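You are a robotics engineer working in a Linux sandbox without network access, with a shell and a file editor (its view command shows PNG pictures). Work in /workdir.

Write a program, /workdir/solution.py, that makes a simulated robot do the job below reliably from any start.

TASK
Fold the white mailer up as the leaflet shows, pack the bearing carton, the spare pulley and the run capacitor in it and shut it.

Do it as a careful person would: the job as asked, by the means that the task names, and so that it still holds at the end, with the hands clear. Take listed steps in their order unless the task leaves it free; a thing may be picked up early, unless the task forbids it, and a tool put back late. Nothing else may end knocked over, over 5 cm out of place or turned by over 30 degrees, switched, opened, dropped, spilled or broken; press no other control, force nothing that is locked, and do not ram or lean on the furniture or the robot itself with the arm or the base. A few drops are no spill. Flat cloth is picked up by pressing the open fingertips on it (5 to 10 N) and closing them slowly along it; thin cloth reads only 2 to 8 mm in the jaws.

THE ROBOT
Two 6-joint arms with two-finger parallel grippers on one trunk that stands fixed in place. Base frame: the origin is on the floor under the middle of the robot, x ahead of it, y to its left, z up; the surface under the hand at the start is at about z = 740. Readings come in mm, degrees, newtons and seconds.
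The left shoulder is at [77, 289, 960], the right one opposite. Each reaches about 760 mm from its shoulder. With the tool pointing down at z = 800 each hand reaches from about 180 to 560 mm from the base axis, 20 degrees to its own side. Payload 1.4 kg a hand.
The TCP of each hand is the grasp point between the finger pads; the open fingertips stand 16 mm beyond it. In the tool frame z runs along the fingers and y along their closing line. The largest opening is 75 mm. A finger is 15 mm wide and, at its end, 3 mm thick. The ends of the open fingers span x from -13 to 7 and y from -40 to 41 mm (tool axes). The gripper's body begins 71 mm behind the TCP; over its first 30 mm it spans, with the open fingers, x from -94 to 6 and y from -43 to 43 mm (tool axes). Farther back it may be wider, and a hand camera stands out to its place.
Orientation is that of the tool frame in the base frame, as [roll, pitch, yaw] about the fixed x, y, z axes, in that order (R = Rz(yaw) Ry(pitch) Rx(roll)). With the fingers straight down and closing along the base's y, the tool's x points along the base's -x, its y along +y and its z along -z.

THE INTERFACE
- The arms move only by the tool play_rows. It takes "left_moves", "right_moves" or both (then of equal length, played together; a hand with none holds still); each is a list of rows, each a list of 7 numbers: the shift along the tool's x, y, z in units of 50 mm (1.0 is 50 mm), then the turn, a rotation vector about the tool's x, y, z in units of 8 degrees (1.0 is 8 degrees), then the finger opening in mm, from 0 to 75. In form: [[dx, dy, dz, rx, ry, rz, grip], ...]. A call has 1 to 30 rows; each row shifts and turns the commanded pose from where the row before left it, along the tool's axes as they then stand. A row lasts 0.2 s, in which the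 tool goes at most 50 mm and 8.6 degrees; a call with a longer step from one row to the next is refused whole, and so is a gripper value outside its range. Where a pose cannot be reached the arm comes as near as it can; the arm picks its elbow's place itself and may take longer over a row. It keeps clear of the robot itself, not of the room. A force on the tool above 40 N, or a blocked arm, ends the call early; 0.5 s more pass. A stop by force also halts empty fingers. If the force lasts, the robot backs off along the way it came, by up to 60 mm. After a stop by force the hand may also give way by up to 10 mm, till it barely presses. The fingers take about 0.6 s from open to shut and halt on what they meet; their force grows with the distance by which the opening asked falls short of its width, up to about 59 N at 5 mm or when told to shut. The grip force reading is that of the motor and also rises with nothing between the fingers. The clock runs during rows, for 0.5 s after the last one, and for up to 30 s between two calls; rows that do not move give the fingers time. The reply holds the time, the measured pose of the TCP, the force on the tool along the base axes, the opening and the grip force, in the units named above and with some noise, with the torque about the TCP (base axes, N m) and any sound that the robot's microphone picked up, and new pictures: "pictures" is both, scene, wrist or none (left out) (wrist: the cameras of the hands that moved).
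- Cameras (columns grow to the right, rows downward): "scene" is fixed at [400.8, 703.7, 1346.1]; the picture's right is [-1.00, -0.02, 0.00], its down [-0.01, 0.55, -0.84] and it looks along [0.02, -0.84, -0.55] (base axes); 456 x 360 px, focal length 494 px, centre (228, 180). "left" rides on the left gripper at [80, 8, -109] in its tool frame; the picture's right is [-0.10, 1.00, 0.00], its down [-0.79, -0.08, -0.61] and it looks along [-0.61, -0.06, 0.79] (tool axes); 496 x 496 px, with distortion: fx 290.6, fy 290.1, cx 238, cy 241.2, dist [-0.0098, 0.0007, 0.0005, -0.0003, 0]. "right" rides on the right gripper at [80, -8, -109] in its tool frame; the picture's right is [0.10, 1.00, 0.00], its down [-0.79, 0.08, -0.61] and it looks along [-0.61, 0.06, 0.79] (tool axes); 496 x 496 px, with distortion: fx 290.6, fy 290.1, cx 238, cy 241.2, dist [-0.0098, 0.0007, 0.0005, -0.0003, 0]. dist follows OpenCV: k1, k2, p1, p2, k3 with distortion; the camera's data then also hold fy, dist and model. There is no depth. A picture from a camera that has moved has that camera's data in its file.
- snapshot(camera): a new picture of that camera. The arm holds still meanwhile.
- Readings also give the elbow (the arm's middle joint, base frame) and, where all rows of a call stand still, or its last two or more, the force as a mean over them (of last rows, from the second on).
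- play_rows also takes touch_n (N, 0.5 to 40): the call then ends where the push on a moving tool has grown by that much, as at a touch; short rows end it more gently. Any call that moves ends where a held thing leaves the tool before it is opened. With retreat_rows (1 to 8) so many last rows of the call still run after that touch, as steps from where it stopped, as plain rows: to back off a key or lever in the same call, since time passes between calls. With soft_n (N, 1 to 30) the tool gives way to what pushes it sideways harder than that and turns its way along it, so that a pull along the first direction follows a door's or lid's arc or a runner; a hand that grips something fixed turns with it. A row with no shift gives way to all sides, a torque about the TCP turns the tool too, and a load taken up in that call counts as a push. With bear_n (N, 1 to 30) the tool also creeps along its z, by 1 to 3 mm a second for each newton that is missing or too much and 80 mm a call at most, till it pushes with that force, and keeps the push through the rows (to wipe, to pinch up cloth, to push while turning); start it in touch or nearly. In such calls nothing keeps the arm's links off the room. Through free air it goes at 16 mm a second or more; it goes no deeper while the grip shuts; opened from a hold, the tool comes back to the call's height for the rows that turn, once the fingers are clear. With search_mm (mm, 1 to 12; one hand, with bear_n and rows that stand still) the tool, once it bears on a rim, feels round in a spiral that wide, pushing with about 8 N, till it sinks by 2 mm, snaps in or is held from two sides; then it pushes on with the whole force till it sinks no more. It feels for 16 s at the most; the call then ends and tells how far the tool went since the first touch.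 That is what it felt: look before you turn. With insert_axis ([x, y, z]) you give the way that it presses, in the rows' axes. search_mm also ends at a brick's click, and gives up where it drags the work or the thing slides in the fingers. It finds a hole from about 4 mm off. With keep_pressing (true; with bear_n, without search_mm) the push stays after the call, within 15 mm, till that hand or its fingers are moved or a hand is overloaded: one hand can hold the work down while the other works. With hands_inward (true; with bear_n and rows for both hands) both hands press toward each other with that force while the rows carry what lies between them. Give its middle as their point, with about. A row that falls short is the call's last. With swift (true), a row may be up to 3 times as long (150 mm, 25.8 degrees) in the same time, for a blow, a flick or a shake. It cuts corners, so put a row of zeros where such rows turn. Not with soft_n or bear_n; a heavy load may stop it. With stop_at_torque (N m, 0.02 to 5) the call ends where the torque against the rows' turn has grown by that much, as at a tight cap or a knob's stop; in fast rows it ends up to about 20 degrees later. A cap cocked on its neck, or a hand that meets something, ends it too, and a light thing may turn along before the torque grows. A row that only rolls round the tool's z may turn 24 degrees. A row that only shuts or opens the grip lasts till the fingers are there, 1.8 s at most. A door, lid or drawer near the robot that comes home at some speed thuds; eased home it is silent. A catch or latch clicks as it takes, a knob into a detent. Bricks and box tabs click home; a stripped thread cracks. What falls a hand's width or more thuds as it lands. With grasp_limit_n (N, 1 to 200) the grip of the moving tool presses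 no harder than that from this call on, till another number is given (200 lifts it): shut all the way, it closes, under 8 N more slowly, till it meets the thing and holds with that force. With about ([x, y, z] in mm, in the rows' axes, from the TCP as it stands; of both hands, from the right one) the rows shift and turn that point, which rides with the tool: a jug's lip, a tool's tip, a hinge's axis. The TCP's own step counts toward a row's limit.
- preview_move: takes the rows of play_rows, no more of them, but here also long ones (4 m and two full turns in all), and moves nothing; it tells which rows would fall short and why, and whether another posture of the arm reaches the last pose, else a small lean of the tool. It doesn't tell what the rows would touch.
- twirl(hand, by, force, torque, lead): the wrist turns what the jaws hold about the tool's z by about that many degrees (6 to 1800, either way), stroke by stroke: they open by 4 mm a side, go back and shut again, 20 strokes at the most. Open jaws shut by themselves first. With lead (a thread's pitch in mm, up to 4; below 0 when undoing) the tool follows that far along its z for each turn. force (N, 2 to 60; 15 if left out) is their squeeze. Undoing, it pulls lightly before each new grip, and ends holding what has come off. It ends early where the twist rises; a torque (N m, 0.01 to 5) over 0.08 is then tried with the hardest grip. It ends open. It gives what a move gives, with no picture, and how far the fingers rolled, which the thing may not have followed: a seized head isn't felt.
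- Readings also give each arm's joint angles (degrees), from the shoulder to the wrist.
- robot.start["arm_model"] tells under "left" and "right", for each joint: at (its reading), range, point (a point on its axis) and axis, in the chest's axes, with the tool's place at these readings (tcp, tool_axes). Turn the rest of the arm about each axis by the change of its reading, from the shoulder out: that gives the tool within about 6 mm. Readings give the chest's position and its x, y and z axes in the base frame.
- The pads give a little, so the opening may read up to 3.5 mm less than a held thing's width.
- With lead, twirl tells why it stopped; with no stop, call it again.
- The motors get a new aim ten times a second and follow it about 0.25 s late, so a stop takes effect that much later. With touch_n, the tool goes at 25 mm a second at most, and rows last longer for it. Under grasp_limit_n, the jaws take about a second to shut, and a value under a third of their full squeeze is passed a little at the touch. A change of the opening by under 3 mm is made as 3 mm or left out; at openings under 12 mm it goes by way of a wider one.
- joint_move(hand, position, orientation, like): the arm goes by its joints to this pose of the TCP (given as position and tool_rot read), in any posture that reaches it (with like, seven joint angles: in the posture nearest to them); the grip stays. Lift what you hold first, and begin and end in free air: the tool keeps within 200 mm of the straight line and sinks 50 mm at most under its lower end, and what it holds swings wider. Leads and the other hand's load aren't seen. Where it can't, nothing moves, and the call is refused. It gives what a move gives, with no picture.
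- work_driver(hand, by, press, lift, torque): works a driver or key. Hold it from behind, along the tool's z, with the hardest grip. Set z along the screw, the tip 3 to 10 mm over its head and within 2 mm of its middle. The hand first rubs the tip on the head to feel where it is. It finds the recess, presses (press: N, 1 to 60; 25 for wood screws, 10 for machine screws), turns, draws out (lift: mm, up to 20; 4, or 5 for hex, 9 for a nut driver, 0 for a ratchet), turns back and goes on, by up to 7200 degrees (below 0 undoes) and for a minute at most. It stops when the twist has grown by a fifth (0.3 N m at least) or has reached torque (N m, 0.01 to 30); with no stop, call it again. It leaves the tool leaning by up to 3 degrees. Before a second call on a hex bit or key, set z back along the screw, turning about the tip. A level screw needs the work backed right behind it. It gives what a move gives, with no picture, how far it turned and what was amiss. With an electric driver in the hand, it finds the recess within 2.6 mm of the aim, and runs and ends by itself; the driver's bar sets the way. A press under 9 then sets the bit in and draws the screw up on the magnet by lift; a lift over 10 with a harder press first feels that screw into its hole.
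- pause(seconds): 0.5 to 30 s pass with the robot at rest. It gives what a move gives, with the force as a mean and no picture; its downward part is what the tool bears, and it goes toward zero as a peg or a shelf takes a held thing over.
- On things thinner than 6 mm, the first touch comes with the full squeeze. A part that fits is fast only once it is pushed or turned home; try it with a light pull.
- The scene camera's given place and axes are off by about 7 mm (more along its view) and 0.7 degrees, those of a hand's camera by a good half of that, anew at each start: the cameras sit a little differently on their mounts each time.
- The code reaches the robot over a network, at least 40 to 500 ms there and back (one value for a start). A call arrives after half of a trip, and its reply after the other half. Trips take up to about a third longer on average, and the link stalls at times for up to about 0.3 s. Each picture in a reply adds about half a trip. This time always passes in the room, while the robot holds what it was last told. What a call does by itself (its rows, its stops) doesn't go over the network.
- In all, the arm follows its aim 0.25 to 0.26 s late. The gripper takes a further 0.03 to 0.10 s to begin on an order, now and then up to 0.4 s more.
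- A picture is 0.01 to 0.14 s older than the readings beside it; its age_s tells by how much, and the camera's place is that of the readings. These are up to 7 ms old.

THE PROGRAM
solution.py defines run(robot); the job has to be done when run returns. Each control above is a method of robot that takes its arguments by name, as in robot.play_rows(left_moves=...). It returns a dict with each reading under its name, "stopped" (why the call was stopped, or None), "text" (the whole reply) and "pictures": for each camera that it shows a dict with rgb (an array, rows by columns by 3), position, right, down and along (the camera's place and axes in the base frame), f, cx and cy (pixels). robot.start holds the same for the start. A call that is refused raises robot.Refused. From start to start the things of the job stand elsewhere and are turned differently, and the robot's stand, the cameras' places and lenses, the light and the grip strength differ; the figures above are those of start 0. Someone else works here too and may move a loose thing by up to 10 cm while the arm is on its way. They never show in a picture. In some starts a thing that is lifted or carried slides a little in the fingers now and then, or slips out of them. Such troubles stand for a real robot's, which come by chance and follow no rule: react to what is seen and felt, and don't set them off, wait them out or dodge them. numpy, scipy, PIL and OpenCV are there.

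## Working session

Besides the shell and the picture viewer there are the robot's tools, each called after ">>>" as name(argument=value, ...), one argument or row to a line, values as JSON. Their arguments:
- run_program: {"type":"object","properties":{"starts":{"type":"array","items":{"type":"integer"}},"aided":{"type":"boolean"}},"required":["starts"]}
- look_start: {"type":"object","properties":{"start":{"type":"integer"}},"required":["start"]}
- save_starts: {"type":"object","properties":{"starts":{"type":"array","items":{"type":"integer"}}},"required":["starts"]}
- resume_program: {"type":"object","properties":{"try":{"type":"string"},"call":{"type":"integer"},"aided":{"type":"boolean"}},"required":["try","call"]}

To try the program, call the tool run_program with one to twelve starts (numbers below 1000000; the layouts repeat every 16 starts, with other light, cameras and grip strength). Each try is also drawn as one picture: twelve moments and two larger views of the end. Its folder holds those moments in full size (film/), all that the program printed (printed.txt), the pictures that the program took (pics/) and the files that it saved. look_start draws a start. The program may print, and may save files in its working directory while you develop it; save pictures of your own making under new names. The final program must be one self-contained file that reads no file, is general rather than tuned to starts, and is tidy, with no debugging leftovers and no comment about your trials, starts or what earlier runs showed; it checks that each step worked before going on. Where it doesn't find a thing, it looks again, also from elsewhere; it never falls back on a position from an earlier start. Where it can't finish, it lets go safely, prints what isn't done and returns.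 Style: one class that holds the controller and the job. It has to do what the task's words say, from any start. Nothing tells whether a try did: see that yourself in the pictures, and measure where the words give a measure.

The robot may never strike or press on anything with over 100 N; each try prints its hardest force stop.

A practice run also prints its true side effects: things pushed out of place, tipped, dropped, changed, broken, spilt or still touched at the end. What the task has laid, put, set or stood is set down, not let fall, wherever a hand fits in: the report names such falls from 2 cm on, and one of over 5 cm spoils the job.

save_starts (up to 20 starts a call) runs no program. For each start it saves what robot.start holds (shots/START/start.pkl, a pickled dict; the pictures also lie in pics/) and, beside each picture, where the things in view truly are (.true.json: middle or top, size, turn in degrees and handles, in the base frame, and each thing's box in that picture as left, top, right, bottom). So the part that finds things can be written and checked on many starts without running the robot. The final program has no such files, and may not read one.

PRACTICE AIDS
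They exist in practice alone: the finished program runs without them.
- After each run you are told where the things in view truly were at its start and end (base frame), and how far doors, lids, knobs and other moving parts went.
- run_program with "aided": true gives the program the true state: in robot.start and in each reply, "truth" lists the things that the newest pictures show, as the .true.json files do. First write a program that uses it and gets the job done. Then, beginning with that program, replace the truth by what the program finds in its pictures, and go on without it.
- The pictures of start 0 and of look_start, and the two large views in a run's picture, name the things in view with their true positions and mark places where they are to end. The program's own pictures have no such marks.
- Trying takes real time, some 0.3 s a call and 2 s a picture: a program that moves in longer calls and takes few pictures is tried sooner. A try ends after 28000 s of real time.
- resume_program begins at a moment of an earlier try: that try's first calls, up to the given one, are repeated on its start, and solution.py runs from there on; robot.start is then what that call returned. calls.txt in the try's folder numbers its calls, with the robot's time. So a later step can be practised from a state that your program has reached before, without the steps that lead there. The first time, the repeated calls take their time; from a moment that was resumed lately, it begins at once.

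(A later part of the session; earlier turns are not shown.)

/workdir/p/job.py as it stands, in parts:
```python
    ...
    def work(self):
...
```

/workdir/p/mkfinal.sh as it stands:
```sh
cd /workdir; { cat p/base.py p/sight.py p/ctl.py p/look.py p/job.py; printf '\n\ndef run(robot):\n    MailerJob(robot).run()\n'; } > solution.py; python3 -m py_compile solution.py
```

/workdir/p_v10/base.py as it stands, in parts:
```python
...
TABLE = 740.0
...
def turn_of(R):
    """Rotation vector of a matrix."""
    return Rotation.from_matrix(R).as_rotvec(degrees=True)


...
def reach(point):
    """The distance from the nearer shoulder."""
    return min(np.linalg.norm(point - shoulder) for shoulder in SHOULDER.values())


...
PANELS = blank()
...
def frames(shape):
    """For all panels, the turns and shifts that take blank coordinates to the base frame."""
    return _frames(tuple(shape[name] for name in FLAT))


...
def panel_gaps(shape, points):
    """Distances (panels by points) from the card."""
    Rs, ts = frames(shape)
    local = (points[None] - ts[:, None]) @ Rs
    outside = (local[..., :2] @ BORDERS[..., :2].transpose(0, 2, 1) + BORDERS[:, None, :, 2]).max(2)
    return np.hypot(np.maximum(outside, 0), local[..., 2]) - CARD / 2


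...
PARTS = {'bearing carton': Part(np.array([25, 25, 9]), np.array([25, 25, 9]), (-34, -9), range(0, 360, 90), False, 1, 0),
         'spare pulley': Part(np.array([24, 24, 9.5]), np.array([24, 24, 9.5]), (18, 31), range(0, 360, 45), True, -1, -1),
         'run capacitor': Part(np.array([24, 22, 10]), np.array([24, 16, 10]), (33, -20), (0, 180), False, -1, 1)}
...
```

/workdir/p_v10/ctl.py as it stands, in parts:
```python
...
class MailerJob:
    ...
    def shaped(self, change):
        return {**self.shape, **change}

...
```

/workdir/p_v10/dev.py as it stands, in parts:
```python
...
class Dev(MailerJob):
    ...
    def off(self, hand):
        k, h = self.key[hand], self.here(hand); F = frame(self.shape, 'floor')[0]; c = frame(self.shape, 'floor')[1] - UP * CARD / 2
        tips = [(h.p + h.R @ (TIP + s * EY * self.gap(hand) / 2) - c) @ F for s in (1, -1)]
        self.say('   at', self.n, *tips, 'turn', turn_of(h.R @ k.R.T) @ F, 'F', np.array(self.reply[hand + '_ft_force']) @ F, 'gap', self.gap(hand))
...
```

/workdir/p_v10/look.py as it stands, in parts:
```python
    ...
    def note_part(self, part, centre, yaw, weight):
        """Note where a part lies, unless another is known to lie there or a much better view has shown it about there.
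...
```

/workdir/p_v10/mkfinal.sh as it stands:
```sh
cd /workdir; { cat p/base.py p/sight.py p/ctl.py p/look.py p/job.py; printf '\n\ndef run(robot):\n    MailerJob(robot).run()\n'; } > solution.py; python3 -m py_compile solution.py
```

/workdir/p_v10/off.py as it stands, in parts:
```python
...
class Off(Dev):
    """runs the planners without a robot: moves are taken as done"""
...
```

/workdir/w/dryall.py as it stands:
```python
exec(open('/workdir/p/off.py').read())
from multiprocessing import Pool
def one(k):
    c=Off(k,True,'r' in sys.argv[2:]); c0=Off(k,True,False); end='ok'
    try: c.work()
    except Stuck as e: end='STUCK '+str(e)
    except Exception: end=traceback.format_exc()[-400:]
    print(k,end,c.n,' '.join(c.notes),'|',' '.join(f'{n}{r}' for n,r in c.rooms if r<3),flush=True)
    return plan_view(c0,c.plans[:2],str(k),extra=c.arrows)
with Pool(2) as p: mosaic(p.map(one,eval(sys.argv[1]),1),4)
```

```bash
cd /workdir && cat p/ctl.py && sed -n 1,131p p/dev.py
```

```text
class Stuck(Exception):
    """A step could not be done."""


TROUBLES = (Stuck, ValueError)  # a fit that has nothing to go by raises ValueError


class MailerJob:
    """The controller of both arms and the job that they do."""

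    def __init__(self, robot):
        self.robot = robot
        self.reply = robot.start
        self.random = np.random.default_rng(0)
        self.error = {hand: ERROR_MEAN.copy() for hand in HANDS}
        self.command = {hand: self.read_pose(hand) for hand in HANDS}
        self.key = {hand: self.here(hand, OPEN) for hand in HANDS}
        self.squeezing = dict.fromkeys(HANDS, False)
        self.clicks = self.body_margin = 0
        self.mount = {}
        for hand in HANDS:
            (p, R), picture = self.read_pose(hand), robot.start['pictures'][hand]
            self.mount[hand] = (picture['position'] - p) @ R, R.T @ camera_axes(picture)
        self.scene = robot.start['pictures']['scene']['position'], camera_axes(robot.start['pictures']['scene'])
        self.tint = dict.fromkeys([*HANDS, 'scene'], 0.03)
        self.shape, self.doubt = dict(FLAT), dict.fromkeys(FLAT, 0.0)
        self.room, self.blocks = None, {}
        self.part_weight, self.attempts = dict.fromkeys(PARTS, 0.0), dict.fromkeys(PARTS, 0)
        self.watching, self.seen_from = dict.fromkeys(HANDS), dict.fromkeys(HANDS)
        self.latched, self.packed, self.cramped = [], set(), []

    # ------------------------------------------------------------ readings

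    def read_pose(self, hand):
        R = Rotation.from_euler('xyz', self.reply[f'{hand}_tool_rot'], degrees=True).as_matrix()
        return np.array(self.reply[f'{hand}_position'], float), R

    def read_joints(self, hand):
        return joints(hand, *self.read_pose(hand))[0]

    def here(self, hand, grip=None):
        """Where the hand truly is, as a waypoint."""
        p, R = true_pose(hand, self.read_joints(hand), self.error[hand])
        return Key(p, R, self.key[hand].grip if grip is None else grip, ZERO, TIP, {})

    def gap(self, hand):
        return self.reply[f'{hand}_finger_gap']

    def place(self):
        return {name: self.shape[name] for name in PLACE}

    def spot(self):
        return np.array([self.shape[name] for name in PLACE])

    def shaped(self, change):
        return {**self.shape, **change}

    def on(self, panel, point, change={}):
        """A point of a panel, given as in the flat blank, in the base frame."""
        R, t = frame(self.shaped(change), panel)
        return R @ point + t

    # ------------------------------------------------------------ moving

    def aim(self, hand, key):
        """The joint angles to command for a waypoint, and the degrees of room that the joints have left."""
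        rest, stretch = reading_for(hand, key.p, key.R, self.error[hand])
        q = rest + give(hand, rest, key.force, key.at) if key.force.any() else rest
        aimed = chain(hand, q)
        points = np.array([aimed.p + aimed.R @ CAMERA, aimed.p + aimed.R @ BRACKET, aimed.wrist, aimed.forearm])
        body = (block_gaps(points, *PLANK) - (34, 26, 62, 58)).min() - self.body_margin
        room = min((np.minimum(q, rest) - JOINT_LOW).min(), (JOINT_HIGH - np.maximum(q, rest)).min())
        return np.clip(q, JOINT_LOW, JOINT_HIGH), min(room, stretch / 2, (q[2] + 68) / 2, body / 2)

    def rows(self, hand, path):
        """Rows for play_rows along a path, and the waypoint that each one heads for."""
        rows, heads = [], []
        p, R = self.command[hand]
        for i, key in enumerate(path):
            goal = chain(hand, self.aim(hand, key)[0])
            w = turn_of(R.T @ goal.R)
            count = int(np.ceil(max(1, np.linalg.norm(goal.p - p) / 48, np.linalg.norm(w) / 8.4)))
            shift, w = (goal.p - p) / count, w / count
            grip = 0 if self.squeezing[hand] else np.clip(key.grip, 0, OPEN)
            for _ in range(count):
                rows.append([float(v) for v in (*(R.T @ shift / 50), *(w / 8), grip)])
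                p, R = p + shift, R @ turn(w)
                heads.append((i, p, R))
        return rows, heads

    def call(self, control, **arguments):
        try:
            self.reply = {**self.reply, **getattr(self.robot, control)(**arguments)}
        except self.robot.Refused as refusal:
            raise Stuck(f'{control} was refused: {refusal}') from None
        self.clicks += sum(heard.count('click') for heard in re.findall('heard:.*', self.reply['text']))

    def anchor(self, hand):
        """Give the arm an aim that is known exactly: the pose that it has."""
        self.command[hand] = self.read_pose(hand)
        self.key[hand] = self.here(hand)
        try:
            self.call('joint_move', hand=hand, position=self.reply[f'{hand}_position'],
                      orientation=self.reply[f'{hand}_tool_rot'], like=self.reply[f'{hand}_joint angles'])
        except Stuck:
            pass

    def recover(self, hand):
        """A stop makes both arms drop their aims; take them up again, and let the other hand push as before."""
        other, key = OTHER[hand], self.key[OTHER[hand]]
        self.anchor(hand)
        self.command[other] = self.read_pose(other)
        if key.force.any():
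            rows, heads = self.rows(other, between([self.here(other), key], 8))
            self.call('play_rows', **{f'{other}_moves': rows[:30]})
            self.command[other] = self.read_pose(other) if self.reply['stopped'] else heads[:30][-1][1:]

    def play(self, hand, path, again=0, **options):
        """Follow a path, going on `again` times after a stop, and then passing over what is out of reach.

        Returns False where a force or the arm's reach ended it.
        """
        rows, heads = self.rows(hand, path)
        self.watching[hand] = None
        for first in range(0, len(rows), 30):
            part = heads[first:first + 30]
            self.call('play_rows', **{f'{hand}_moves': rows[first:first + 30]}, **options)
            self.key[hand], self.command[hand] = path[part[-1][0]], part[-1][1:]
            text = self.reply['text']
            if self.reply['stopped'] or 'out of reach' in text:
                self.recover(hand)
                self.body_margin = min(10, self.body_margin + 2 * ("robot's body" in text))
                row = re.search(r'(?:in|can:) row (\d+)', text)
                again -= 0.2 if 'left the tool' in text else 1
                if not row or again <= -1:
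                    return False
                rest = path[part[min(int(row[1]), len(part)) - 1][0]:]
                return self.play(hand, rest[3 * ('out of reach' in text):] or rest[-1:], again, **options)
        return True

    def move(self, hand, keys, step=8, hold=0, **options):
        """Go through waypoints in straight lines, and stay for some rows at the last."""
        path = between([self.key[hand], *keys], step)
        return self.play(hand, path + path[-1:] * hold, **options)

    def catch_up(self, hand, start=ZERO):
        """Make up for the way by which the arm trails its aim, beyond what it did at the start."""
        key = self.key[hand]
        lag = (key.p + start - self.here(hand).p) * (1, 1, 0)
        if 5 < np.linalg.norm(lag) < 45:
            self.move(hand, [key._replace(p=key.p + lag)], hold=1)

    def squeeze(self, hand, force):
        """Shut the jaws and keep them squeezing; returns the opening at which they halt."""
        self.squeezing[hand] = True
        self.play(hand, [self.key[hand]], grasp_limit_n=force)
        self.play(hand, [self.key[hand]] * 2)
        self.key[hand] = self.key[hand]._replace(grip=self.gap(hand))
        return self.gap(hand)

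    def let_go(self, hand, keys, **options):
        """Stop squeezing, and go through waypoints."""
        self.squeezing[hand] = False
        return self.move(hand, keys, again=2, **options)

    # ------------------------------------------------------------ planning

    def arm(self, hand):
        return arm_balls(hand, self.key[hand].p, self.key[hand].R, self.key[hand].grip)

    def clearance(self, hand, key, other, touch=()):
        """The least gap between the arm and anything that it is not meant to touch; `other` is the other arm."""
        balls = arm_balls(hand, key.p, key.R, key.grip)
        if self.squeezing[hand] and key.grip > 30:
            balls = np.vstack([balls, (*key.p + 10 * key.R[:, 2], 34)])
        points, radii = balls[:, :3], balls[:, 3]
        card = panel_gaps(self.shaped(key.change), points) - radii
        table = points[:, 2] - radii - TABLE
        touch = (*touch, *key.touch)
        for name in touch:
            if name == 'table' or name in INDEX:
                (table if name == 'table' else card[INDEX[name]])[:FINGERS] = 99
        gaps = [card.min(), table.min(), (block_gaps(points, *PLANK) - radii).min() - 8]
        gaps += [(block_gaps(points, *block) - radii).min() for name, block in self.blocks.items() if name not in touch]
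        return min(*gaps, (cdist(points, other[:, :3]) - radii[:, None] - other[:, 3]).min(initial=999) - 25)

    def plan(self, move, tries=90, other=NOTHING):
        """The best free values of a move: their cost, the room that they leave, and the values themselves."""
        hand, (low, liked, high) = move.hand, np.array(move.ranges, float).T

        def judge(flip, values):
            keys = move.make(flip, *values)
            rooms = np.array([self.aim(hand, key)[1] for key in keys])
            gaps = np.array([self.clearance(hand, key, other, move.touch) for key in keys])
            cost = np.sum(np.maximum(7 - rooms, 0) ** 2) + np.sum(np.maximum(12 - gaps, 0) ** 2) / 4
            cost += 8 * np.sum(np.maximum(2 - rooms, 0) ** 2 + np.maximum(2 - gaps, 0) ** 2)
            cost += 30 * np.sum(((values - liked) / (high - low + 1e-9)) ** 2)
            return cost, min(rooms.min(), gaps.min() + 4), (flip, *values)

        def improved(best, spreads):
            for spread in spreads:
                if best[0] > 1:
                    flip, *values = best[2]
                    step = self.random.normal(0, spread, len(low)) * (high - low) * (self.random.random(len(low)) < 0.7)
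                    best = min(best, judge(flip, np.clip(values + step, low, high)))
            return best

        found = [judge(flip, liked) for flip in move.flips] + [judge(hint[0], np.array(hint[1:])) for hint in move.hints]
        if min(found)[0] > 1:
            found = [improved(best, np.geomspace(0.6, 0.2, tries // 3)) for best in sorted(found)[:4]]
        return improved(min(found), np.geomspace(0.25, 0.02, tries))

    def choose(self, move, avoid=NOTHING):
        """The best values of a move, clear of the other arm."""
        return self.best_values(move, np.vstack([self.arm(OTHER[move.hand]), avoid]))

    def best_values(self, move, other):
        """The best values of a move; where none leave room, notes the mailer's place as cramped and raises Stuck."""
        best = self.plan(move, other=other)
        if best[1] < 2:
            best = min(best, self.plan(move, 300, other))
        if best[1] < 0:
            if move.touch:
                self.cramped.append((move, self.spot()))
            raise Stuck(f'the {move.hand} hand has no room')
        return best[2]

    def easiest(self, build):
        """For the hand that can do a move more easily: the cost, the room, and the move with its best values."""
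        ((cost, room, values), move), (_, twin) = sorted((self.plan(move, 45), move) for move in map(build, HANDS))
        return cost, room, move._replace(hints=[values], twins=[twin])

    def make_way(self, move):
        """Take the other hand out of the way of a move."""
        values = move.hints[0] if move.hints else self.plan(move, 45)[2]
        self.watch(OTHER[move.hand], np.vstack([arm_balls(move.hand, *key[:3])[FINGERS:] for key in move.make(*values)]))
        return move._replace(hints=[values])

    def easier(self, build):
        return self.make_way(self.easiest(build)[2])

    def route(self, hand, goal):
        """A path through free air to a waypoint, by the joints."""
        def key_of(q):
            return goal._replace(force=ZERO, change={}, touch=(), **dict(zip('pR', true_pose(hand, q, self.error[hand]))))

        def line(a, b, step):
            count = int(np.abs((b - a) * (1.3, 1.3, 1, .7, .6, .4)).max() / step) + 1
            return [a + (b - a) * t for t in np.arange(1, count + 1) / count]

        other = self.arm(OTHER[hand])
        ends = [self.aim(hand, key._replace(force=ZERO))[0] for key in (self.key[hand], goal)]
        tight = [self.clearance(hand, key_of(q), other) - 2 for q in ends]

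        def free(a, b):
            for q in line(a, b, 2.5):
                need = min(15, *(gap + np.abs(q - end).max() * 0.7 for gap, end in zip(tight, ends)))
                if self.clearance(hand, key_of(q), other) < need:
                    return False
            return True

        trees = [[(ends[0],)], [(ends[1],)]]
        nodes = ends if free(*ends) else None
        for attempt in range(600):
            if nodes is not None:
                break
            grown, far = trees[attempt % 2], trees[1 - attempt % 2]
            branch = grown[self.random.integers(len(grown))]
            step = self.random.normal(0, 1, 6) * (12, 12, 12, 18, 18, 25) + (0, -8, -4, 4, 0, 0) + (far[0][0] - branch[-1]) * 0.2
            q = np.clip(branch[-1] + step, JOINT_LOW + (60, 30, 12, 6, 20, 6), JOINT_HIGH - (60, 6, 6, 6, 20, 6))
            if free(branch[-1], q):
                grown.append((*branch, q))
                near = min(far, key=lambda other: np.abs(other[-1] - q).sum())
                if free(q, near[-1]):
                    nodes = [*grown[-1], *near[::-1]][::1 - 2 * (attempt % 2)]
        if nodes is None:
            raise Stuck(f'the {hand} hand finds no free way')
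        path, i = [], 0
        while i < len(nodes) - 1:
            j = next(j for j in range(len(nodes) - 1, i, -1) if j == i + 1 or free(nodes[i], nodes[j]))
            path += [key_of(q) for q in line(nodes[i], nodes[j], 3.5)]
            i = j
        return path

    def travel(self, hand, goal):
        for _ in range(3):
            if self.play(hand, self.route(hand, goal)):
                return
            self.move(hand, [backed(self.key[hand], 15, 15)])
        raise Stuck(f'the {hand} arm is stopped on its way')


import sys, pickle, json, traceback, time
np.set_printoptions(precision=1, suppress=True, linewidth=200)
def things(t):
    if isinstance(t, dict): t = t.get('things', t)
    return {x['name'].replace('white mailer ', ''): x for x in t or []}
TNAME = {'front': 'front wall', 'back': 'back wall', 'lid': 'lid', 'tuck': 'tuck flap'}
for _s in HANDS:
    TNAME.update({f'{_s} front ear': f'{_s} front ear', f'{_s} back ear': f'{_s} back ear', f'{_s} outer': f'{_s} outer wall', f'{_s} top': f'{_s} wall top', f'{_s} inner': f'{_s} inner wall', f'{_s} wing': f'{_s} lid wing'})
def short(n): return ''.join(w[0] for w in n.split()) if ' ' in n else n
def true_shape(T,shape,ref):
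    shape={**FLAT,**shape}
    for n,t in TNAME.items():
        if t in T: shape[n]=T[t]['now']
    zs=[T[t]['pivot'][2] for t in ('front wall','left outer wall','right outer wall') if t in T]
    if zs: shape['tipped']=float(min(zs)>756)
    R = turn(UP * ref[2]); cal = lambda p: R @ np.array(p, float) + (*ref[:2], 0); A, B = [], []
    for n, t in TNAME.items():
        if t in T:
            Rs, ts = frame({**shape, 'x': 0, 'y': 0, 'yaw': 0, 'tilt': 0}, n); P = PANELS[n]
            mid = np.r_[P.hinge[:2] + np.abs(cross(P.out, UP))[:2] * (P.outline.min(0) + P.outline.max(0)) / 2, 0]
            if 'wing' not in n and 'ear' not in n: A.append((Rs @ mid + ts)[:2]); B.append(cal(T[t]['pivot'])[:2])
    if len(A)>2:
        A, B = np.array(A) @ (1, 1j), np.array(B) @ (1, 1j); r = np.sum((B - B.mean()) * np.conj(A - A.mean())); r /= abs(r); c = B.mean() - r * A.mean()
        shape.update(x=c.real, y=c.imag, yaw=np.degrees(np.angle(r)))
    return shape
class Dev(MailerJob):
    SKIP = ('seat_tabs', 'tucking', 'cramped', 'play', 'settle', 'cpu', 'robot', 'reply', 'out', 'T', 'pics', 't0')
    def __init__(self, robot):
        self.n = 0; self.out = open('out.txt', 'w', buffering=1); self.ref = None; self.T = {}; self.pics = []; self.t0 = time.time(); self.marks = 0
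        if len(robot.start.get('pictures') or ()) < 3: self.robot, self.reply = robot, robot.start
        else: super().__init__(robot)
    def resume(self, run, n): self.load(f'/workdir/runs/{run}/st{n}.pkl'); self.n = n
    def resume_ob(self, run, n):
        d = pickle.load(open(f'/workdir/runs/{run}/ob{n}.pkl', 'rb')); self.load(d['before']); self.shape = {**FLAT, **d['after']}; self.doubt = dict.fromkeys(FLAT, 1.0); self.n = n
    def tell(self, label, cams=('left', 'right', 'scene')):
        self.T = {}
        for cam in cams: self.call('snapshot', camera=cam)
        t = true_shape(self.T, self.shape, self.ref); z = {short(k): round(self.T[TNAME[k]]['pivot'][2] - 741.5) for k in ('left outer', 'right outer', 'front', 'back') if TNAME[k] in self.T}
        self.say('  T', self.n, label, np.array([t[k] for k in PLACE]).round().astype(int), ' '.join(f'{short(k)}={t[k]:.0f}' for k in CREASES if TNAME[k] in self.T and abs(t[k]) > 2.5 and k.split()[0] not in self.latched), z)
    def say(self, *a): print(*a, file=self.out)
    def state(self): return {k: (v if k not in ('key', 'seen_from') else {h: x and tuple(x) for h, x in v.items()}) if k != 'room' else v and tuple(v) for k, v in self.__dict__.items() if k not in self.SKIP}
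    def keep(self): pickle.dump(self.state(), open(f'st{self.n}.pkl', 'wb'))
    def load(self, f):
        self.__dict__.update(pickle.load(open(f, 'rb')) if isinstance(f, str) else f); self.room = self.room and Room(*self.room)
        self.shape = {**FLAT, **self.shape}; self.doubt = {**FLAT, **self.doubt}; self.cramped = []; self.body_margin = 0; self.packed = set(self.packed)
        self.__dict__.setdefault('part_weight', dict.fromkeys(PARTS, 0.0)); self.__dict__.setdefault('attempts', dict.fromkeys(PARTS, 0))
        for k in ('key', 'seen_from'): setattr(self, k, {h: x and Key(*x) for h, x in getattr(self, k).items()})
    def call(self, control, **a):
        t = time.time(); self.cpu = getattr(self, 'cpu', 0)
        if t - self.t0 > 7000: raise TimeoutError
        try: super().call(control, **a); self.cpu += time.time() - t
        except Stuck as e: self.say('REFUSED', self.n, e); raise
        finally: self.n += 1
        if control == 'snapshot': self.T.update(things(self.reply.get('truth'))); return
        txt = [l for l in self.reply['text'].split('\n') if not l.startswith(('left_', 'right_', 'time', 'chest', 'left joints', 'right joints', 'stops so far'))]
        if txt: self.say('TXT', self.n, ' '.join(txt)[:170])
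    def choose(self, move, avoid=NOTHING):
        name = move.make.__qualname__.split('.')[1]; v = super().choose(move, avoid)
        if name != 'go_look':
            keys = move.make(*v); o = self.arm(OTHER[move.hand])
            self.say('  plan', move.hand[0], name, f'q{min(self.aim(move.hand, k)[1] for k in keys):.0f} gap{min(self.clearance(move.hand, k, o, move.touch) for k in keys):.0f}', v[0], np.array(v[1:]).round())
        return v
    def search(self):
        if not all(p in self.blocks or p in self.packed for p in PARTS):
            self.T = {}; self.pics = []; before = pickle.loads(pickle.dumps(self.state())); miss = [p[:3] for p in PARTS if p not in self.blocks and p not in self.packed]
            try: super().search()
            finally: self.say('  SEARCH', self.n, miss, len(self.pics), self.parts()); pickle.dump(dict(pics=self.pics, T=self.T, before=before), open(f'se{self.n}.pkl', 'wb'))
    def look_inside(self):
        self.T = {}; n = len(self.pics); r = super().look_inside(); F, c = frame(true_shape(self.T, self.shape, self.ref), 'floor')
        pickle.dump(dict(pics=self.pics[n:], T=self.T, before=self.state()), open(f'in{self.n}.pkl', 'wb'))
        self.say('  INSIDE', self.n, {p[:3]: np.round(x).astype(int).tolist() for p, x in r.items()}, 'true', {p[:3]: np.round((turn(UP * self.ref[2]) @ self.T[p]['centre'] + (*self.ref[:2], 0) - c) @ F).astype(int).tolist() for p in PARTS if p in self.T})
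        return r
    def shift_inside(self, *a): r = super().shift_inside(*a); self.say('  SHIFT', self.n, a, r); return r
    def squeeze(self, hand, force):
        g = super().squeeze(hand, force); self.gaps = getattr(self, 'gaps', []) + [round(g)]; return g
    def off(self, hand):
        k, h = self.key[hand], self.here(hand); F = frame(self.shape, 'floor')[0]; c = frame(self.shape, 'floor')[1] - UP * CARD / 2
        tips = [(h.p + h.R @ (TIP + s * EY * self.gap(hand) / 2) - c) @ F for s in (1, -1)]
        self.say('   at', self.n, *tips, 'turn', turn_of(h.R @ k.R.T) @ F, 'F', np.array(self.reply[hand + '_ft_force']) @ F, 'gap', self.gap(hand))
    ABORT = {}; VERBOSE = ()
    def move(self, hand, keys, **o):
        r = super().move(hand, keys, **o); f = sys._getframe(1)
        if f.f_code.co_name in self.VERBOSE: self.tell(f'{f.f_code.co_name}:{f.f_lineno}', (OTHER[hand], hand)); self.off(hand)
        elif f.f_code.co_name == 'roll_side' and self.T and f.f_locals.get('i', -1) in (0, 1, 3) and not isinstance(self, globals().get('Off', int)):
            self.tell(f"roll{f.f_locals.get('i', '')}", (OTHER[hand], hand))
            if self.ABORT.get(len(self.latched)) == f.f_locals.get('i', -1):
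                del self.ABORT[len(self.latched)]; self.let_go(hand, [backed(self.key[hand], 70, 20)], step=15); raise Stuck('forced')
        return r
    def slide(self, place): self.say('  SLIDE', self.n, np.round(place)); return super().slide(place)
    def drag(self, part, goal, *a): self.say('  DRAG', self.n, part, self.blocks[part][0][:2].round(), goal[:2].round()); return super().drag(part, goal, *a)
    def view(self, camera, spread, picture=None):
        v = super().view(camera, spread, picture); self.pics.append(dict(n=self.n, camera=camera, lens=v.lens, q=v.q, t=v.t, R=v.R, spread=spread, tint=self.tint[camera], arms={h: (*self.here(h)[:2], self.gap(h), self.read_joints(h)) for h in HANDS})); return v
    def repeat(self, what, done, step, tries):
        def marked():
            self.keep(); self.say(f'== {self.n} {what} ({time.time()-self.t0:.0f}s)'); step()
        super().repeat(what, done, marked, tries)
    def trouble(self, what, trouble): self.say('TROUBLE', self.n, what, trouble, '' if isinstance(trouble, Stuck) else traceback.format_exc()[-700:])
    def survey(self):
        try: super().survey()
        finally:
            if self.ref is None: pickle.dump(dict(pics=self.pics, T=self.T), open('survey.pkl', 'wb'))
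        self.say('SURVEY', self.n, np.array([*self.place().values()]), 'ref', self.ref, 'room', round(turn_of(self.room.R)[2]), np.array(self.room[2:]), self.parts(), f'{time.time()-self.t0:.0f}s'); self.keep()
    def parts(self):
        out = []
        for n in PARTS:
            if n in self.T and n not in self.packed:
                c = turn(UP * self.ref[2]) @ self.T[n]['centre'] + (*self.ref[:2], 0); m = 180 if n[0] == 'r' else 90
                if n not in self.blocks: out.append(n[:3] + '?'); continue
                e = np.linalg.norm((self.blocks[n][0] - c)[:2]); a = 0 if n[0] == 's' else (turn_of(self.blocks[n][1])[2] - self.T[n]['yaw'] - self.ref[2] + m / 2) % m - m / 2
                if e > 8 or abs(a) > 10: out.append(f'{n[:3]}:{e:.0f}/{a:.0f}')
        return ' '.join(out)
    def observe(self, hand, *needed):
        if self.ref is None:
            pickle.dump(dict(pics=self.pics, T=self.T), open('survey.pkl', 'wb'))
            t = true_shape(self.T, FLAT, (0, 0, 0)); d = self.shape['yaw'] - t['yaw']
            self.ref = np.r_[np.array([self.shape['x'], self.shape['y']]) - turn(UP * d)[:2, :2] @ (t['x'], t['y']), d] if self.T else np.zeros(3)
        self.T = {}; self.pics = []; before = self.state(); before = pickle.loads(pickle.dumps(before)); n0 = self.n
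        try: return super().observe(hand, *needed)
        finally:
            t = true_shape(self.T, self.shape, self.ref); s = self.shape
            pickle.dump(dict(pics=self.pics, T=self.T, before=before, after=dict(s), needed=needed), open(f'ob{self.n}.pkl', 'wb'))
            bad = ' '.join(f'{short(k)}:{wrap(s[k]-t[k]):.0f}' for k in FLAT if abs(wrap(s[k] - t[k])) > (0.5 if k == 'tipped' else 1.5 if k == 'yaw' else 3.5 if k in PLACE else 4.5) and not (k.split()[0] in self.latched and 'wing' not in k))
            self.say('#', self.n, hand[0], len(self.pics), np.array([t[k] for k in PLACE]).round().astype(int), ' '.join(f'{short(k)}={t[k]:.0f}' for k in CREASES if abs(t[k]) > 2.5 and not (k.split()[0] in self.latched and 'wing' not in k)) + ' TIPPED' * int(t['tipped']), '!! ' * bool(bad) + bad, self.parts(), 'g' + str(self.gaps) if getattr(self, 'gaps', 0) else ''); self.gaps = []
def run(robot):
    c = Dev(robot)
    try: exp(c)
    except Stuck as e: c.say('STUCK', e)
    except Exception: c.say(traceback.format_exc()[-700:])
    c.keep(); c.say('END', c.n, f'{time.time()-c.t0:.0f}s, in calls {c.cpu:.0f}s')
```

```bash
cd /workdir && cat > w/fuzz.py <<'EOF'
exec(open('/workdir/p/off.py').read())
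from multiprocessing import Pool
def remix(seed,quiet=True):
    g=np.random.default_rng(seed); k=int(g.integers(16)); c=Off(k,quiet,False); r=c.room; corner=r.origin+r.R@(r.right,r.front,0); ang=turn_of(r.R)[2]
    for n in PARTS: del c.blocks[n]
    for _ in range(500):
        sh=c.shaped(dict(x=c.shape['x']+g.normal(0,15),y=c.shape['y']+g.normal(0,15),yaw=ang+g.uniform(-35,35)))
        Rs,ts=frames(sh); P=np.vstack([p.outline@R[:,:2].T+t for R,t,p in zip(Rs,ts,PANELS.values())]); L=(P-r.origin)@r.R
        if L[:,0].max()<r.right-5 and L[:,1].min()>r.front-12 and L[:,1].max()<r.back+10: c.shape=sh; break
    for n in PARTS:
        while True:
            p=corner+r.R@(g.uniform(-780,-450),g.uniform(45,425),0); p[2]=TABLE+PARTS[n].half[2]
            if reach(p)<748 and panel_gaps(c.shape,p[None]).min()>50 and all(np.linalg.norm(p-c.blocks[o][0])>75 for o in PARTS if o in c.blocks) and (p-r.origin)@r.R[:,1]<r.back-50: break
        c.note_part(n,p,g.uniform(0,360),1)
    return k,c
def one(seed):
    k,c=remix(seed); end='ok'; t=time.time()
    try: c.work()
    except Stuck as e: end='STUCK '+str(e)
    except Exception: end=traceback.format_exc()[-400:]
    print(seed,k,end,c.n,f'{time.time()-t:.0f}s',' '.join(c.notes),'|',' '.join(f'{n}{r}' for n,r in c.rooms if r<3),flush=True)
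if __name__=='__main__':
    with Pool(2) as p: p.map(one,eval(sys.argv[1]),1)
EOF
sleep 240; cut -c1-330 w/dryall.out
```

```text
1 ok 353 drag s 549>615 drag r 691>658 drag r 658>518HOP slide[364,-180,-140] slide[372,-165,-88] slide[396,-135,-96] | 
0 ok 332 drag s 597>648 drag s 648>545HOP slide[388,-135,-96] drag r 634>498 | r:overbending2
2 ok 337 drag b 537>623 slide[364,-180,-140] drag s 656>495HOP slide[388,-150,-96] | 
3 ok 329 drag s 696>650 drag s 650>604 slide[364,-165,-136] slide[372,-150,-92] | 
4 ok 360 slide[348,75,-52] slide[364,150,-48] drag b 417>498 drag s 428>477 slide[388,210,-84] slide[396,135,-84] | 
5 ok 373 drag b 586>631 slide[340,-195,-140] TROUBLE tilt the back wall up: no room lifting slide[348,-135,-144] slide[364,-165,-136] slide[396,-135,-100] drag b 631>498 | r:lifting-5
6 ok 325 drag s 651>577 slide[364,-180,-140] slide[380,-165,-96] | 
7 ok 321 drag s 707>541 drag b 740>645 slide[388,-150,-96] | 
8 ok 349 slide[364,-135,-128] TROUBLE tilt the back wall up: no room lifting slide[364,-105,-124] drag b 387>491 slide[388,150,-84] drag r 330>411 drag r 411>431 | r:lifting-5
9 ok 356 drag b 703>658 drag b 658>525 drag s 714>636 slide[364,-180,-140] slide[388,-180,-96] drag r 637>508 | 
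```

```bash
cd /workdir && sed -n 1,135p p/base.py
```

```text
"""Fold the white mailer, pack the three parts in it and shut it.

Lengths are in mm, angles in degrees, forces in N.  The mailer's own frame has its origin in the
middle of the floor panel, X to the right, Y towards the lid and Z up.
"""
import re
from collections import namedtuple
from copy import copy
from functools import lru_cache, partial
from types import SimpleNamespace

import cv2
import numpy as np
from scipy.ndimage import map_coordinates
from scipy.optimize import least_squares
from scipy.spatial.distance import cdist
from scipy.spatial.transform import Rotation

HANDS = ('left', 'right')
OTHER = {'left': 'right', 'right': 'left'}
SIDE = {'left': -1, 'right': 1}
TABLE = 740.0
CARD = 3.0
EX, EY, UP = np.eye(3)
ZERO = np.zeros(3)


# ---------------------------------------------------------------- rotations

def cos(a):
    return np.cos(np.radians(a))


def sin(a):
    return np.sin(np.radians(a))


def asin(value):
    return np.degrees(np.arcsin(np.clip(value, -1, 1)))


def unit(v):
    return np.asarray(v, float) / np.linalg.norm(v)


def cross(a, b):
    return np.array([a[1] * b[2] - a[2] * b[1], a[2] * b[0] - a[0] * b[2], a[0] * b[1] - a[1] * b[0]])


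def turn(vector):
    """Matrix of a rotation vector."""
    return cv2.Rodrigues(np.radians(np.asarray(vector, float)))[0]


def turn_of(R):
    """Rotation vector of a matrix."""
    return Rotation.from_matrix(R).as_rotvec(degrees=True)


def axes(along, across):
    """Tool axes with the fingers pointing one way and closing as near as may be along another."""
    z = unit(along)
    y = unit(across - z * (across @ z))
    return np.array([cross(y, z), y, z]).T


def wrap(a):
    return (a + 180) % 360 - 180


# ---------------------------------------------------------------- arms

SHOULDER = {'left': np.array([60, 300, 960.0]), 'right': np.array([60, -300, 960.0])}
PLANK = np.array([60, 0, 875]), np.eye(3), np.array([120, 410, 22])
JOINT_LOW = np.array([-148, -88, -75, -88, -88, -118.0])
JOINT_HIGH = np.array([148, 118, 85, 88, 88, 118.0])
STIFFNESS = np.array([65, 75, 60, 13, 11, 8.0])  # N m / rad
FLANGE = np.array([[0, 0, 1.0], [0, 1, 0], [-1, 0, 0]])
WRIST_TO_TCP = np.array([44, 0, 166.3])
TIP = np.array([-3, 0, 16.0])
CAMERA, BRACKET = np.array([80, 0, -109.0]), np.array([50, 0, -135.0])
OPEN = 75.0
HOP = 35.0

# How an arm differs from its readings: camera shift (3) and turn (3), joint offsets (6),
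# shift (3) and tilt (2) of the arm's foot, sag of two wrist joints (2).
ERROR_MEAN = np.r_[np.zeros(17), 0.8, 1.7]
ERROR_SPREAD = np.array([2, 2, 2.5, .5, .5, .5, 1.5, 1, 1, 4, 2, 2, 15, 15, 10, .7, .7, .3, .4])
# The postures in which these errors show: lean ahead, lean to the left, roll.
SURVEY = ((20, 0, -90), (10, 25, -55), (35, -25, -35), (0, 0, 0), (10, -25, 45), (35, 20, 60), (20, 0, 90))

Chain = namedtuple('Chain', 'p R shoulder elbow forearm wrist pitch_axis wrist_axis')


def chain(hand, q):
    """Forward kinematics."""
    yaw = turn(UP * q[0])
    side = yaw[:, 1]
    shoulder = SHOULDER[hand] + 20 * yaw[:, 0]
    elbow = shoulder + yaw @ turn(EY * q[1]) @ (0, 0, 264)
    forearm = elbow + yaw @ turn(EY * (q[1] + q[2])) @ (245, 0, 60)
    R = yaw @ turn(EY * (q[1] + q[2] + q[3]))
    wrist = forearm + 74 * R[:, 0]
    tool = R @ turn(UP * q[4]) @ turn(EX * q[5]) @ FLANGE
    return Chain(wrist + tool @ WRIST_TO_TCP, tool, shoulder, elbow, forearm, wrist, side, R[:, 2])


def joints(hand, p, R):
    """Inverse kinematics: the joint angles, and the mm by which the arm could stretch farther."""
    w = p - R @ WRIST_TO_TCP - SHOULDER[hand]
    yaw = np.degrees(np.arctan2(w[1], w[0]))
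    M = turn(-UP * yaw) @ R @ FLANGE.T
    pitch = np.arctan2(-M[2, 0], M[0, 0])
    if pitch < -np.pi / 2:
        pitch += 2 * np.pi
    r = np.hypot(w[0], w[1]) - 20 - 74 * np.cos(pitch)
    z = w[2] + 74 * np.sin(pitch)
    upper, lower, span = 264.0, 252.24, np.hypot(r, z)
    bend = np.arccos(min(1, max(-1, (span ** 2 - upper ** 2 - lower ** 2) / (2 * upper * lower))))
    q1 = np.degrees(np.arctan2(r, z) - np.arctan2(lower * np.sin(bend), upper + lower * np.cos(bend)))
    q2 = np.degrees(bend) - 76.24
    q4 = np.degrees(np.arcsin(min(1, max(-1, M[1, 0]))))
    q5 = np.degrees(np.arctan2(-M[1, 2], M[1, 1]))
    return np.array([yaw, q1, q2, np.degrees(pitch) - q1 - q2, q4, q5]), 512 - span


def give(hand, q, force, at):
    """Joint angles by which the aim must lead for the tool point `at` to push with a force."""
    c = chain(hand, q)
    point = c.p + c.R @ at
    hinges = ((UP, SHOULDER[hand]), (c.pitch_axis, c.shoulder), (c.pitch_axis, c.elbow), (c.pitch_axis, c.forearm),
              (c.wrist_axis, c.wrist), (c.R[:, 2], c.wrist))
    return np.degrees([cross(axis, point - on) @ force / 1000 for axis, on in hinges] / STIFFNESS)
```

```bash
cd /workdir && grep -n "^def \|^class " p/sight.py && sed -n '/^def part_mask/,$p' p/sight.py
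```

```text
5:def ramp(value, low, high):
9:def project(view, points):
23:def look_up(image, pixels, outside=0):
30:def camera_axes(picture):
35:def make_view(camera, picture, q, t, R, spread, balls, tint):
62:def rim():
80:def carries(name, other):
92:def hits(shape, eye, points):
102:def edges(shape, view):
132:def strength(step, card, wood, faint):
137:def strength_maps(view, slack):
158:def scores(view, e, pixels, slack):
167:def score(views, shape, slack):
171:def search_place(views, shape, reach, twist, step, count=1):
190:def search_crease(views, shape, name, expected, spread):
197:def match(view, e, reach):
216:def levers(shape, view, e):
231:def refine(views, shape, expected, spread, reaches=(8, 5, 3, 3)):
268:def locate(views, expected, spread):
282:def recognise(views, expected, spread, fixed):
300:def sighting(fit):
307:def calibrate(sightings, mounts, scene, shape):
335:def from_above(view, image, points):
341:def grid(centre, R, half, step):
347:def card_mask(view, shape):
357:def find_room(views, shape):
390:def part_mask(view, shape):
399:def part_scores(view, mask, shape, part, centre, yaw, shifts):
428:def fit_part(views, masks, shape, part, centre):
444:def find_parts(views, shape, room, parts):
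469:def parts_inside(view, shape):
def part_mask(view, shape):
    """How much each pixel looks like one of the parts."""
    free, on_card = view.robot > 400, card_mask(view, shape) > 0
    bright = np.percentile(view.red[free], 70)
    card = np.clip(np.median(np.r_[view.red[free & on_card], bright]), bright - 0.4, bright)
    plain = np.where(on_card, ramp(card - view.red, 0.5, 0.75), 1) * (1 - view.wood)
    return np.maximum(plain, ramp(np.where(on_card, card, bright) - view.red, 1.0, 1.3))


def part_scores(view, mask, shape, part, centre, yaw, shifts):
    """At each of some shifts: how well a part's outline and top suit a picture, and how much that counts."""
    model, R = PARTS[part], turn(UP * yaw)

    def circle(count):
        angles = 45 + np.arange(count) * 360 / count
        return np.c_[cos(angles), sin(angles), 0 * angles]

    rim, up = (circle(16) if model.round else circle(4) * 2 ** 0.5) * model.body @ R.T, UP * model.body[2]
    middle, depth = project(view, centre)
    hull = cv2.convexHull(project(view, centre + np.r_[rim + up, rim - up])[0].astype('f4'))[:, 0]
    hull = np.r_[hull, hull[:1]]
    run = np.r_[0, np.cumsum(np.linalg.norm(np.diff(hull, axis=0), axis=1))]
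    border = np.array([np.interp(np.linspace(0, run[-1], 48, endpoint=False), run, line) for line in hull.T]).T
    top = project(view, centre + up + np.r_[circle(4) * 0.08, circle(18) * 0.5, circle(26) * 0.7] * model.body @ R.T)[0]
    pixels = np.r_[np.concatenate([middle + (border - middle) * k for k in (0.86, 0.95, 1.05, 1.14, 1.25, 1.4)]), top]
    rays = np.c_[(pixels - (view.lens['cx'], view.lens['cy'])) / view.lens['f'], np.ones(len(pixels))] @ view.R.T
    ground = view.t + rays * ((centre[2] - view.t[2]) / np.minimum(rays[:, 2:], -1e-3))
    pixels = pixels + (project(view, centre + shifts)[0] - middle)[:, None]
    seen = (look_up(view.robot, pixels) > max(depth, 400)) * ~(hits(shape, view.t, ground) < 0).any(0) * (depth > 60)
    outline = (look_up(mask, pixels[:, :288]) - 0.5) * seen[:, :288] @ np.repeat((.7, .7, -.7, -.7, -.6, -.6), 48) / 96
    red, warmth, solid = (look_up(image, pixels[:, 288:]) for image in (view.red, view.warmth, mask))
    blue = ramp(-warmth, 0.35, 0.7).mean(1)
    bore = ramp(np.median(red[:, 4:], 1) - red[:, :4].mean(1), 0.05, 0.35)
    printed = ramp(np.abs(np.diff(red[:, 4:])).mean(1), 0.05, 0.14)
    look = (np.minimum(blue * 1.3, 0.8) - 0.35) * model.blue + 0.2 * (printed - bore) * model.printed - ramp(solid.mean(1), 0.7, 0)
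    return outline + look, min(1, 350 / depth) * ramp(seen.mean(1), 0.6, 0.95)


def fit_part(views, masks, shape, part, centre):
    """The best pose of a part near a point: its score from 0 to about 1, how well it is in view, its centre and its turn."""
    centre = np.r_[centre[:2], TABLE + PARTS[part].half[2] + CARD * (panel_gaps(shape, centre[None] * (1, 1, 0) + UP * TABLE).min() < 2)]
    yaws = [0] if PARTS[part].round else range(0, 180, 15)
    for reach, step in ((18, 3), (4, 1)):
        shifts, found = grid(ZERO, np.eye(3), reach, step).reshape(-1, 3), []
        for yaw in yaws:
            fits, weights = np.swapaxes([part_scores(*pair, shape, part, centre, yaw, shifts) for pair in zip(views, masks)], 0, 1)
            weights = weights.mean(1, keepdims=True) ** 2
            total = np.sum(fits * weights, 0) / (weights.sum() + 0.01)
            found.append((total.max(), yaw, total.argmax(), np.sqrt(weights.sum())))
        best, yaw, i, weight = max(found)
        centre, yaws = centre + shifts[i], [0] if PARTS[part].round else yaw + np.arange(-9, 10, 3)
    return best, weight, centre, yaw


def find_parts(views, shape, room, parts):
    """The centres and turns of those of the parts that can be seen on the table, and how well they are in view."""
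    masks, step = [part_mask(view, shape) for view in views], 4
    points = grid(room.origin + UP * 14, room.R, 720, step)
    x, y = np.moveaxis((points - room.origin) @ room.R, 2, 0)[:2]
    votes, weights = 0, 0.2
    for view, mask in zip(views, masks):
        like, weight = from_above(view, mask, points)
        like, inner, outer = like * weight, (9, 9), (21, 21)
        votes = votes + np.maximum(1.2 * cv2.blur(like, inner) - 1.2 * cv2.blur(like, outer), 0)
        weights = weights + cv2.blur(weight, inner)
    votes = votes / np.sqrt(weights) * (x > room.left) * (x < room.right) * (y > room.front) * (y < room.back + 150 * (x < room.board))
    fits = []
    for _ in range(8):
        spot = points.reshape(-1, 3)[votes.argmax()]
        if votes.max() > 0.1:
            fits += [(*fit_part(views, masks, shape, part, spot), part) for part in PARTS]
        votes[np.linalg.norm(points - spot, axis=2) < 42] = 0
    found = {}
    for quality, weight, centre, yaw, part in sorted(fits, key=lambda fit: -fit[0]):
        if quality > 0.88 and weight > 0.25 and part not in found and all(np.linalg.norm(centre - other[0]) > 35 for other in found.values()):
            found[part] = centre, yaw, weight
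    return {part: found[part] for part in parts if part in found}


def parts_inside(view, shape):
    """Where in the folded mailer the parts lie.  In its shade, colour tells the carton and the pulley, print the capacitor."""
    floor, middle = frame(shape, 'floor')
    points = grid(middle + 20 * UP, floor, 82, 1)
    x, y = np.moveaxis((points - middle) @ floor, 2, 0)[:2]
    (red, weight), (warmth, _) = (from_above(view, image, points) for image in (view.red, view.warmth))
    hidden = (hits(shape, view.t, points.reshape(-1, 3)) < 0).any(0).reshape(x.shape)
    free = cv2.erode(((weight > 0) & ~hidden & (np.abs(y) < 57)).astype('u1'), np.ones((7, 7))) > 0
    if free.sum() < 6000:
        return {}
    cool = np.percentile(warmth[free], 60) - warmth
    blue = cv2.dilate(ramp(cool, 0.3, 0.6), np.ones((5, 5)))
    fine = cv2.blur(np.abs(cv2.GaussianBlur(red, (0, 0), 0.6) - cv2.GaussianBlur(red, (0, 0), 1.6)), (5, 5))
    found = {}
    for part, look, size in (('bearing carton', blue, 55), ('spare pulley', ramp(cool, 0.025, 0.07), 47),
                             ('run capacitor', ramp(fine / np.percentile(fine[free], 30), 1.7, 3.8), 37)):
        disc = cv2.getStructuringElement(cv2.MORPH_ELLIPSE, (size, size))
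        share = cv2.filter2D(look * free, -1, disc / disc.sum(), borderType=cv2.BORDER_CONSTANT)
        best = share > share.max() - 0.03
        if share.max() > 0.66:
            found[part] = x[best].mean(), y[best].mean()
            free &= np.hypot(x - found[part][0], y - found[part][1]) > 29
        free &= cv2.dilate(blue, np.ones((7, 7))) < 0.5
    return found
```

```bash
cd /workdir && sed -n 135,343p p/base.py | grep -n -A12 "PARTS = \|^Part" ; cut -c1-330 w/dryall.out | tail -7
```

```text
120:SIDE_PARTS = ('outer', 'top', 'inner', 'front ear', 'back ear')
121-PLACE, CREASES = ('x', 'y', 'yaw'), tuple(PANELS)[1:]
122-FLAT = dict.fromkeys([*PLACE, 'tilt', 'tipped', *CREASES], 0.0)
123-
124-
125-@lru_cache(512)
126-def _frames(values):
127-    shape = dict(zip(FLAT, values))
128-    yaw, tilt, tip = turn(UP * shape['yaw']), turn(-EY * shape['tilt']), turn(-EX * shape['back'] * shape['tipped'])
129-    side, back = -EX * 93.3 * np.sign(shape['tilt']), PANELS['back'].hinge
130-    Rs = [yaw @ tilt @ tip]
131-    ts = [yaw @ (side - tilt @ side + back - tip @ back) + (shape['x'], shape['y'], TABLE + CARD / 2)]
132-    for name, panel in list(PANELS.items())[1:]:
--
166:Part = namedtuple('Part', 'half body slot turns round blue printed')
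167:PARTS = {'bearing carton': Part(np.array([25, 25, 9]), np.array([25, 25, 9]), (-34, -9), range(0, 360, 90), False, 1, 0),
168-         'spare pulley': Part(np.array([24, 24, 9.5]), np.array([24, 24, 9.5]), (18, 31), range(0, 360, 45), True, -1, -1),
169-         'run capacitor': Part(np.array([24, 22, 10]), np.array([24, 16, 10]), (33, -20), (0, 180), False, -1, 1)}
170-
171-# A stage of the work: the mailer's place that suits the arms best (its mirror image is as good), by how much that may
172-# be missed, how x follows yaw and yaw follows y, the spot that the fingers need, and how far out the wrist goes.
173-Stage = namedtuple('Stage', 'place slack skew spot wrist')
174-FRONT = Stage((360, -150, -135), (25, 120, 100), (0, 0), (0, -125), 0)
175-EARS = Stage((366, -170, -138), (17, 90, 11), (0, 0.22), (170, 85), 200)
176-WALLS = Stage((392, -150, -97), (25, 50, 8), (-2.5, 0), (255, 0), 395)
177-LID = Stage((398, -130, -97), (25, 35, 9), (0, 0), (90, 0), 280)
178-
179-# A waypoint: true pose of the TCP, opening, the force to push with, the tool point that pushes,
5 ok 373 drag b 586>631 slide[340,-195,-140] TROUBLE tilt the back wall up: no room lifting slide[348,-135,-144] slide[364,-165,-136] slide[396,-135,-100] drag b 631>498 | r:lifting-5
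6 ok 325 drag s 651>577 slide[364,-180,-140] slide[380,-165,-96] | 
7 ok 321 drag s 707>541 drag b 740>645 slide[388,-150,-96] | 
8 ok 349 slide[364,-135,-128] TROUBLE tilt the back wall up: no room lifting slide[364,-105,-124] drag b 387>491 slide[388,150,-84] drag r 330>411 drag r 411>431 | r:lifting-5
9 ok 356 drag b 703>658 drag b 658>525 drag s 714>636 slide[364,-180,-140] slide[388,-180,-96] drag r 637>508 | 
10 ok 343 drag b 672>636 slide[364,-180,-140] slide[364,-150,-92] drag r 627>558 | r:tucking2
11 ok 326 slide[356,-165,-136] slide[388,-150,-96] | r:lifting2
```

```bash
cd /workdir && rm -rf p_v11 && cp -r p p_v11 && sh p/mkfinal.sh && cp solution.py solution_v11.py && (nohup sh -c 'while pgrep -f dryall.py >/dev/null; do sleep 5; done; python3 w/fuzz.py "range(130)"' > w/fuzz.out 2>&1 &) ; sleep 1; pgrep -af "dryall|fuzz" | head
```

```text
17075 sh -c while pgrep -f dryall.py >/dev/null; do sleep 5; done; python3 w/fuzz.py "range(130)"
```

```bash
cd /workdir && kill 17075; (nohup sh -c 'while kill -0 16924 2>/dev/null; do sleep 3; done; python3 w/fuzz.py "range(130)"' > w/fuzz.out 2>&1 &) ; sleep 75; cut -c1-300 w/dryall.out | tail -4; cat w/fuzz.out | cut -c1-300
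```

```text
10 ok 343 drag b 672>636 slide[364,-180,-140] slide[364,-150,-92] drag r 627>558 | r:tucking2
11 ok 326 slide[356,-165,-136] slide[388,-150,-96] | r:lifting2
13 ok 305 slide[364,-180,-140] slide[380,-150,-92] | 
12 ok 373 slide[340,0,-61] drag s 428>478 slide[364,150,-48] drag b 383>458 slide[396,195,-80] TROUBLE make the first side wall: the right hand has no room drag r 339>353 slide[380,210,-84] slide[396,135,-84] drag r 353>371 | 
```

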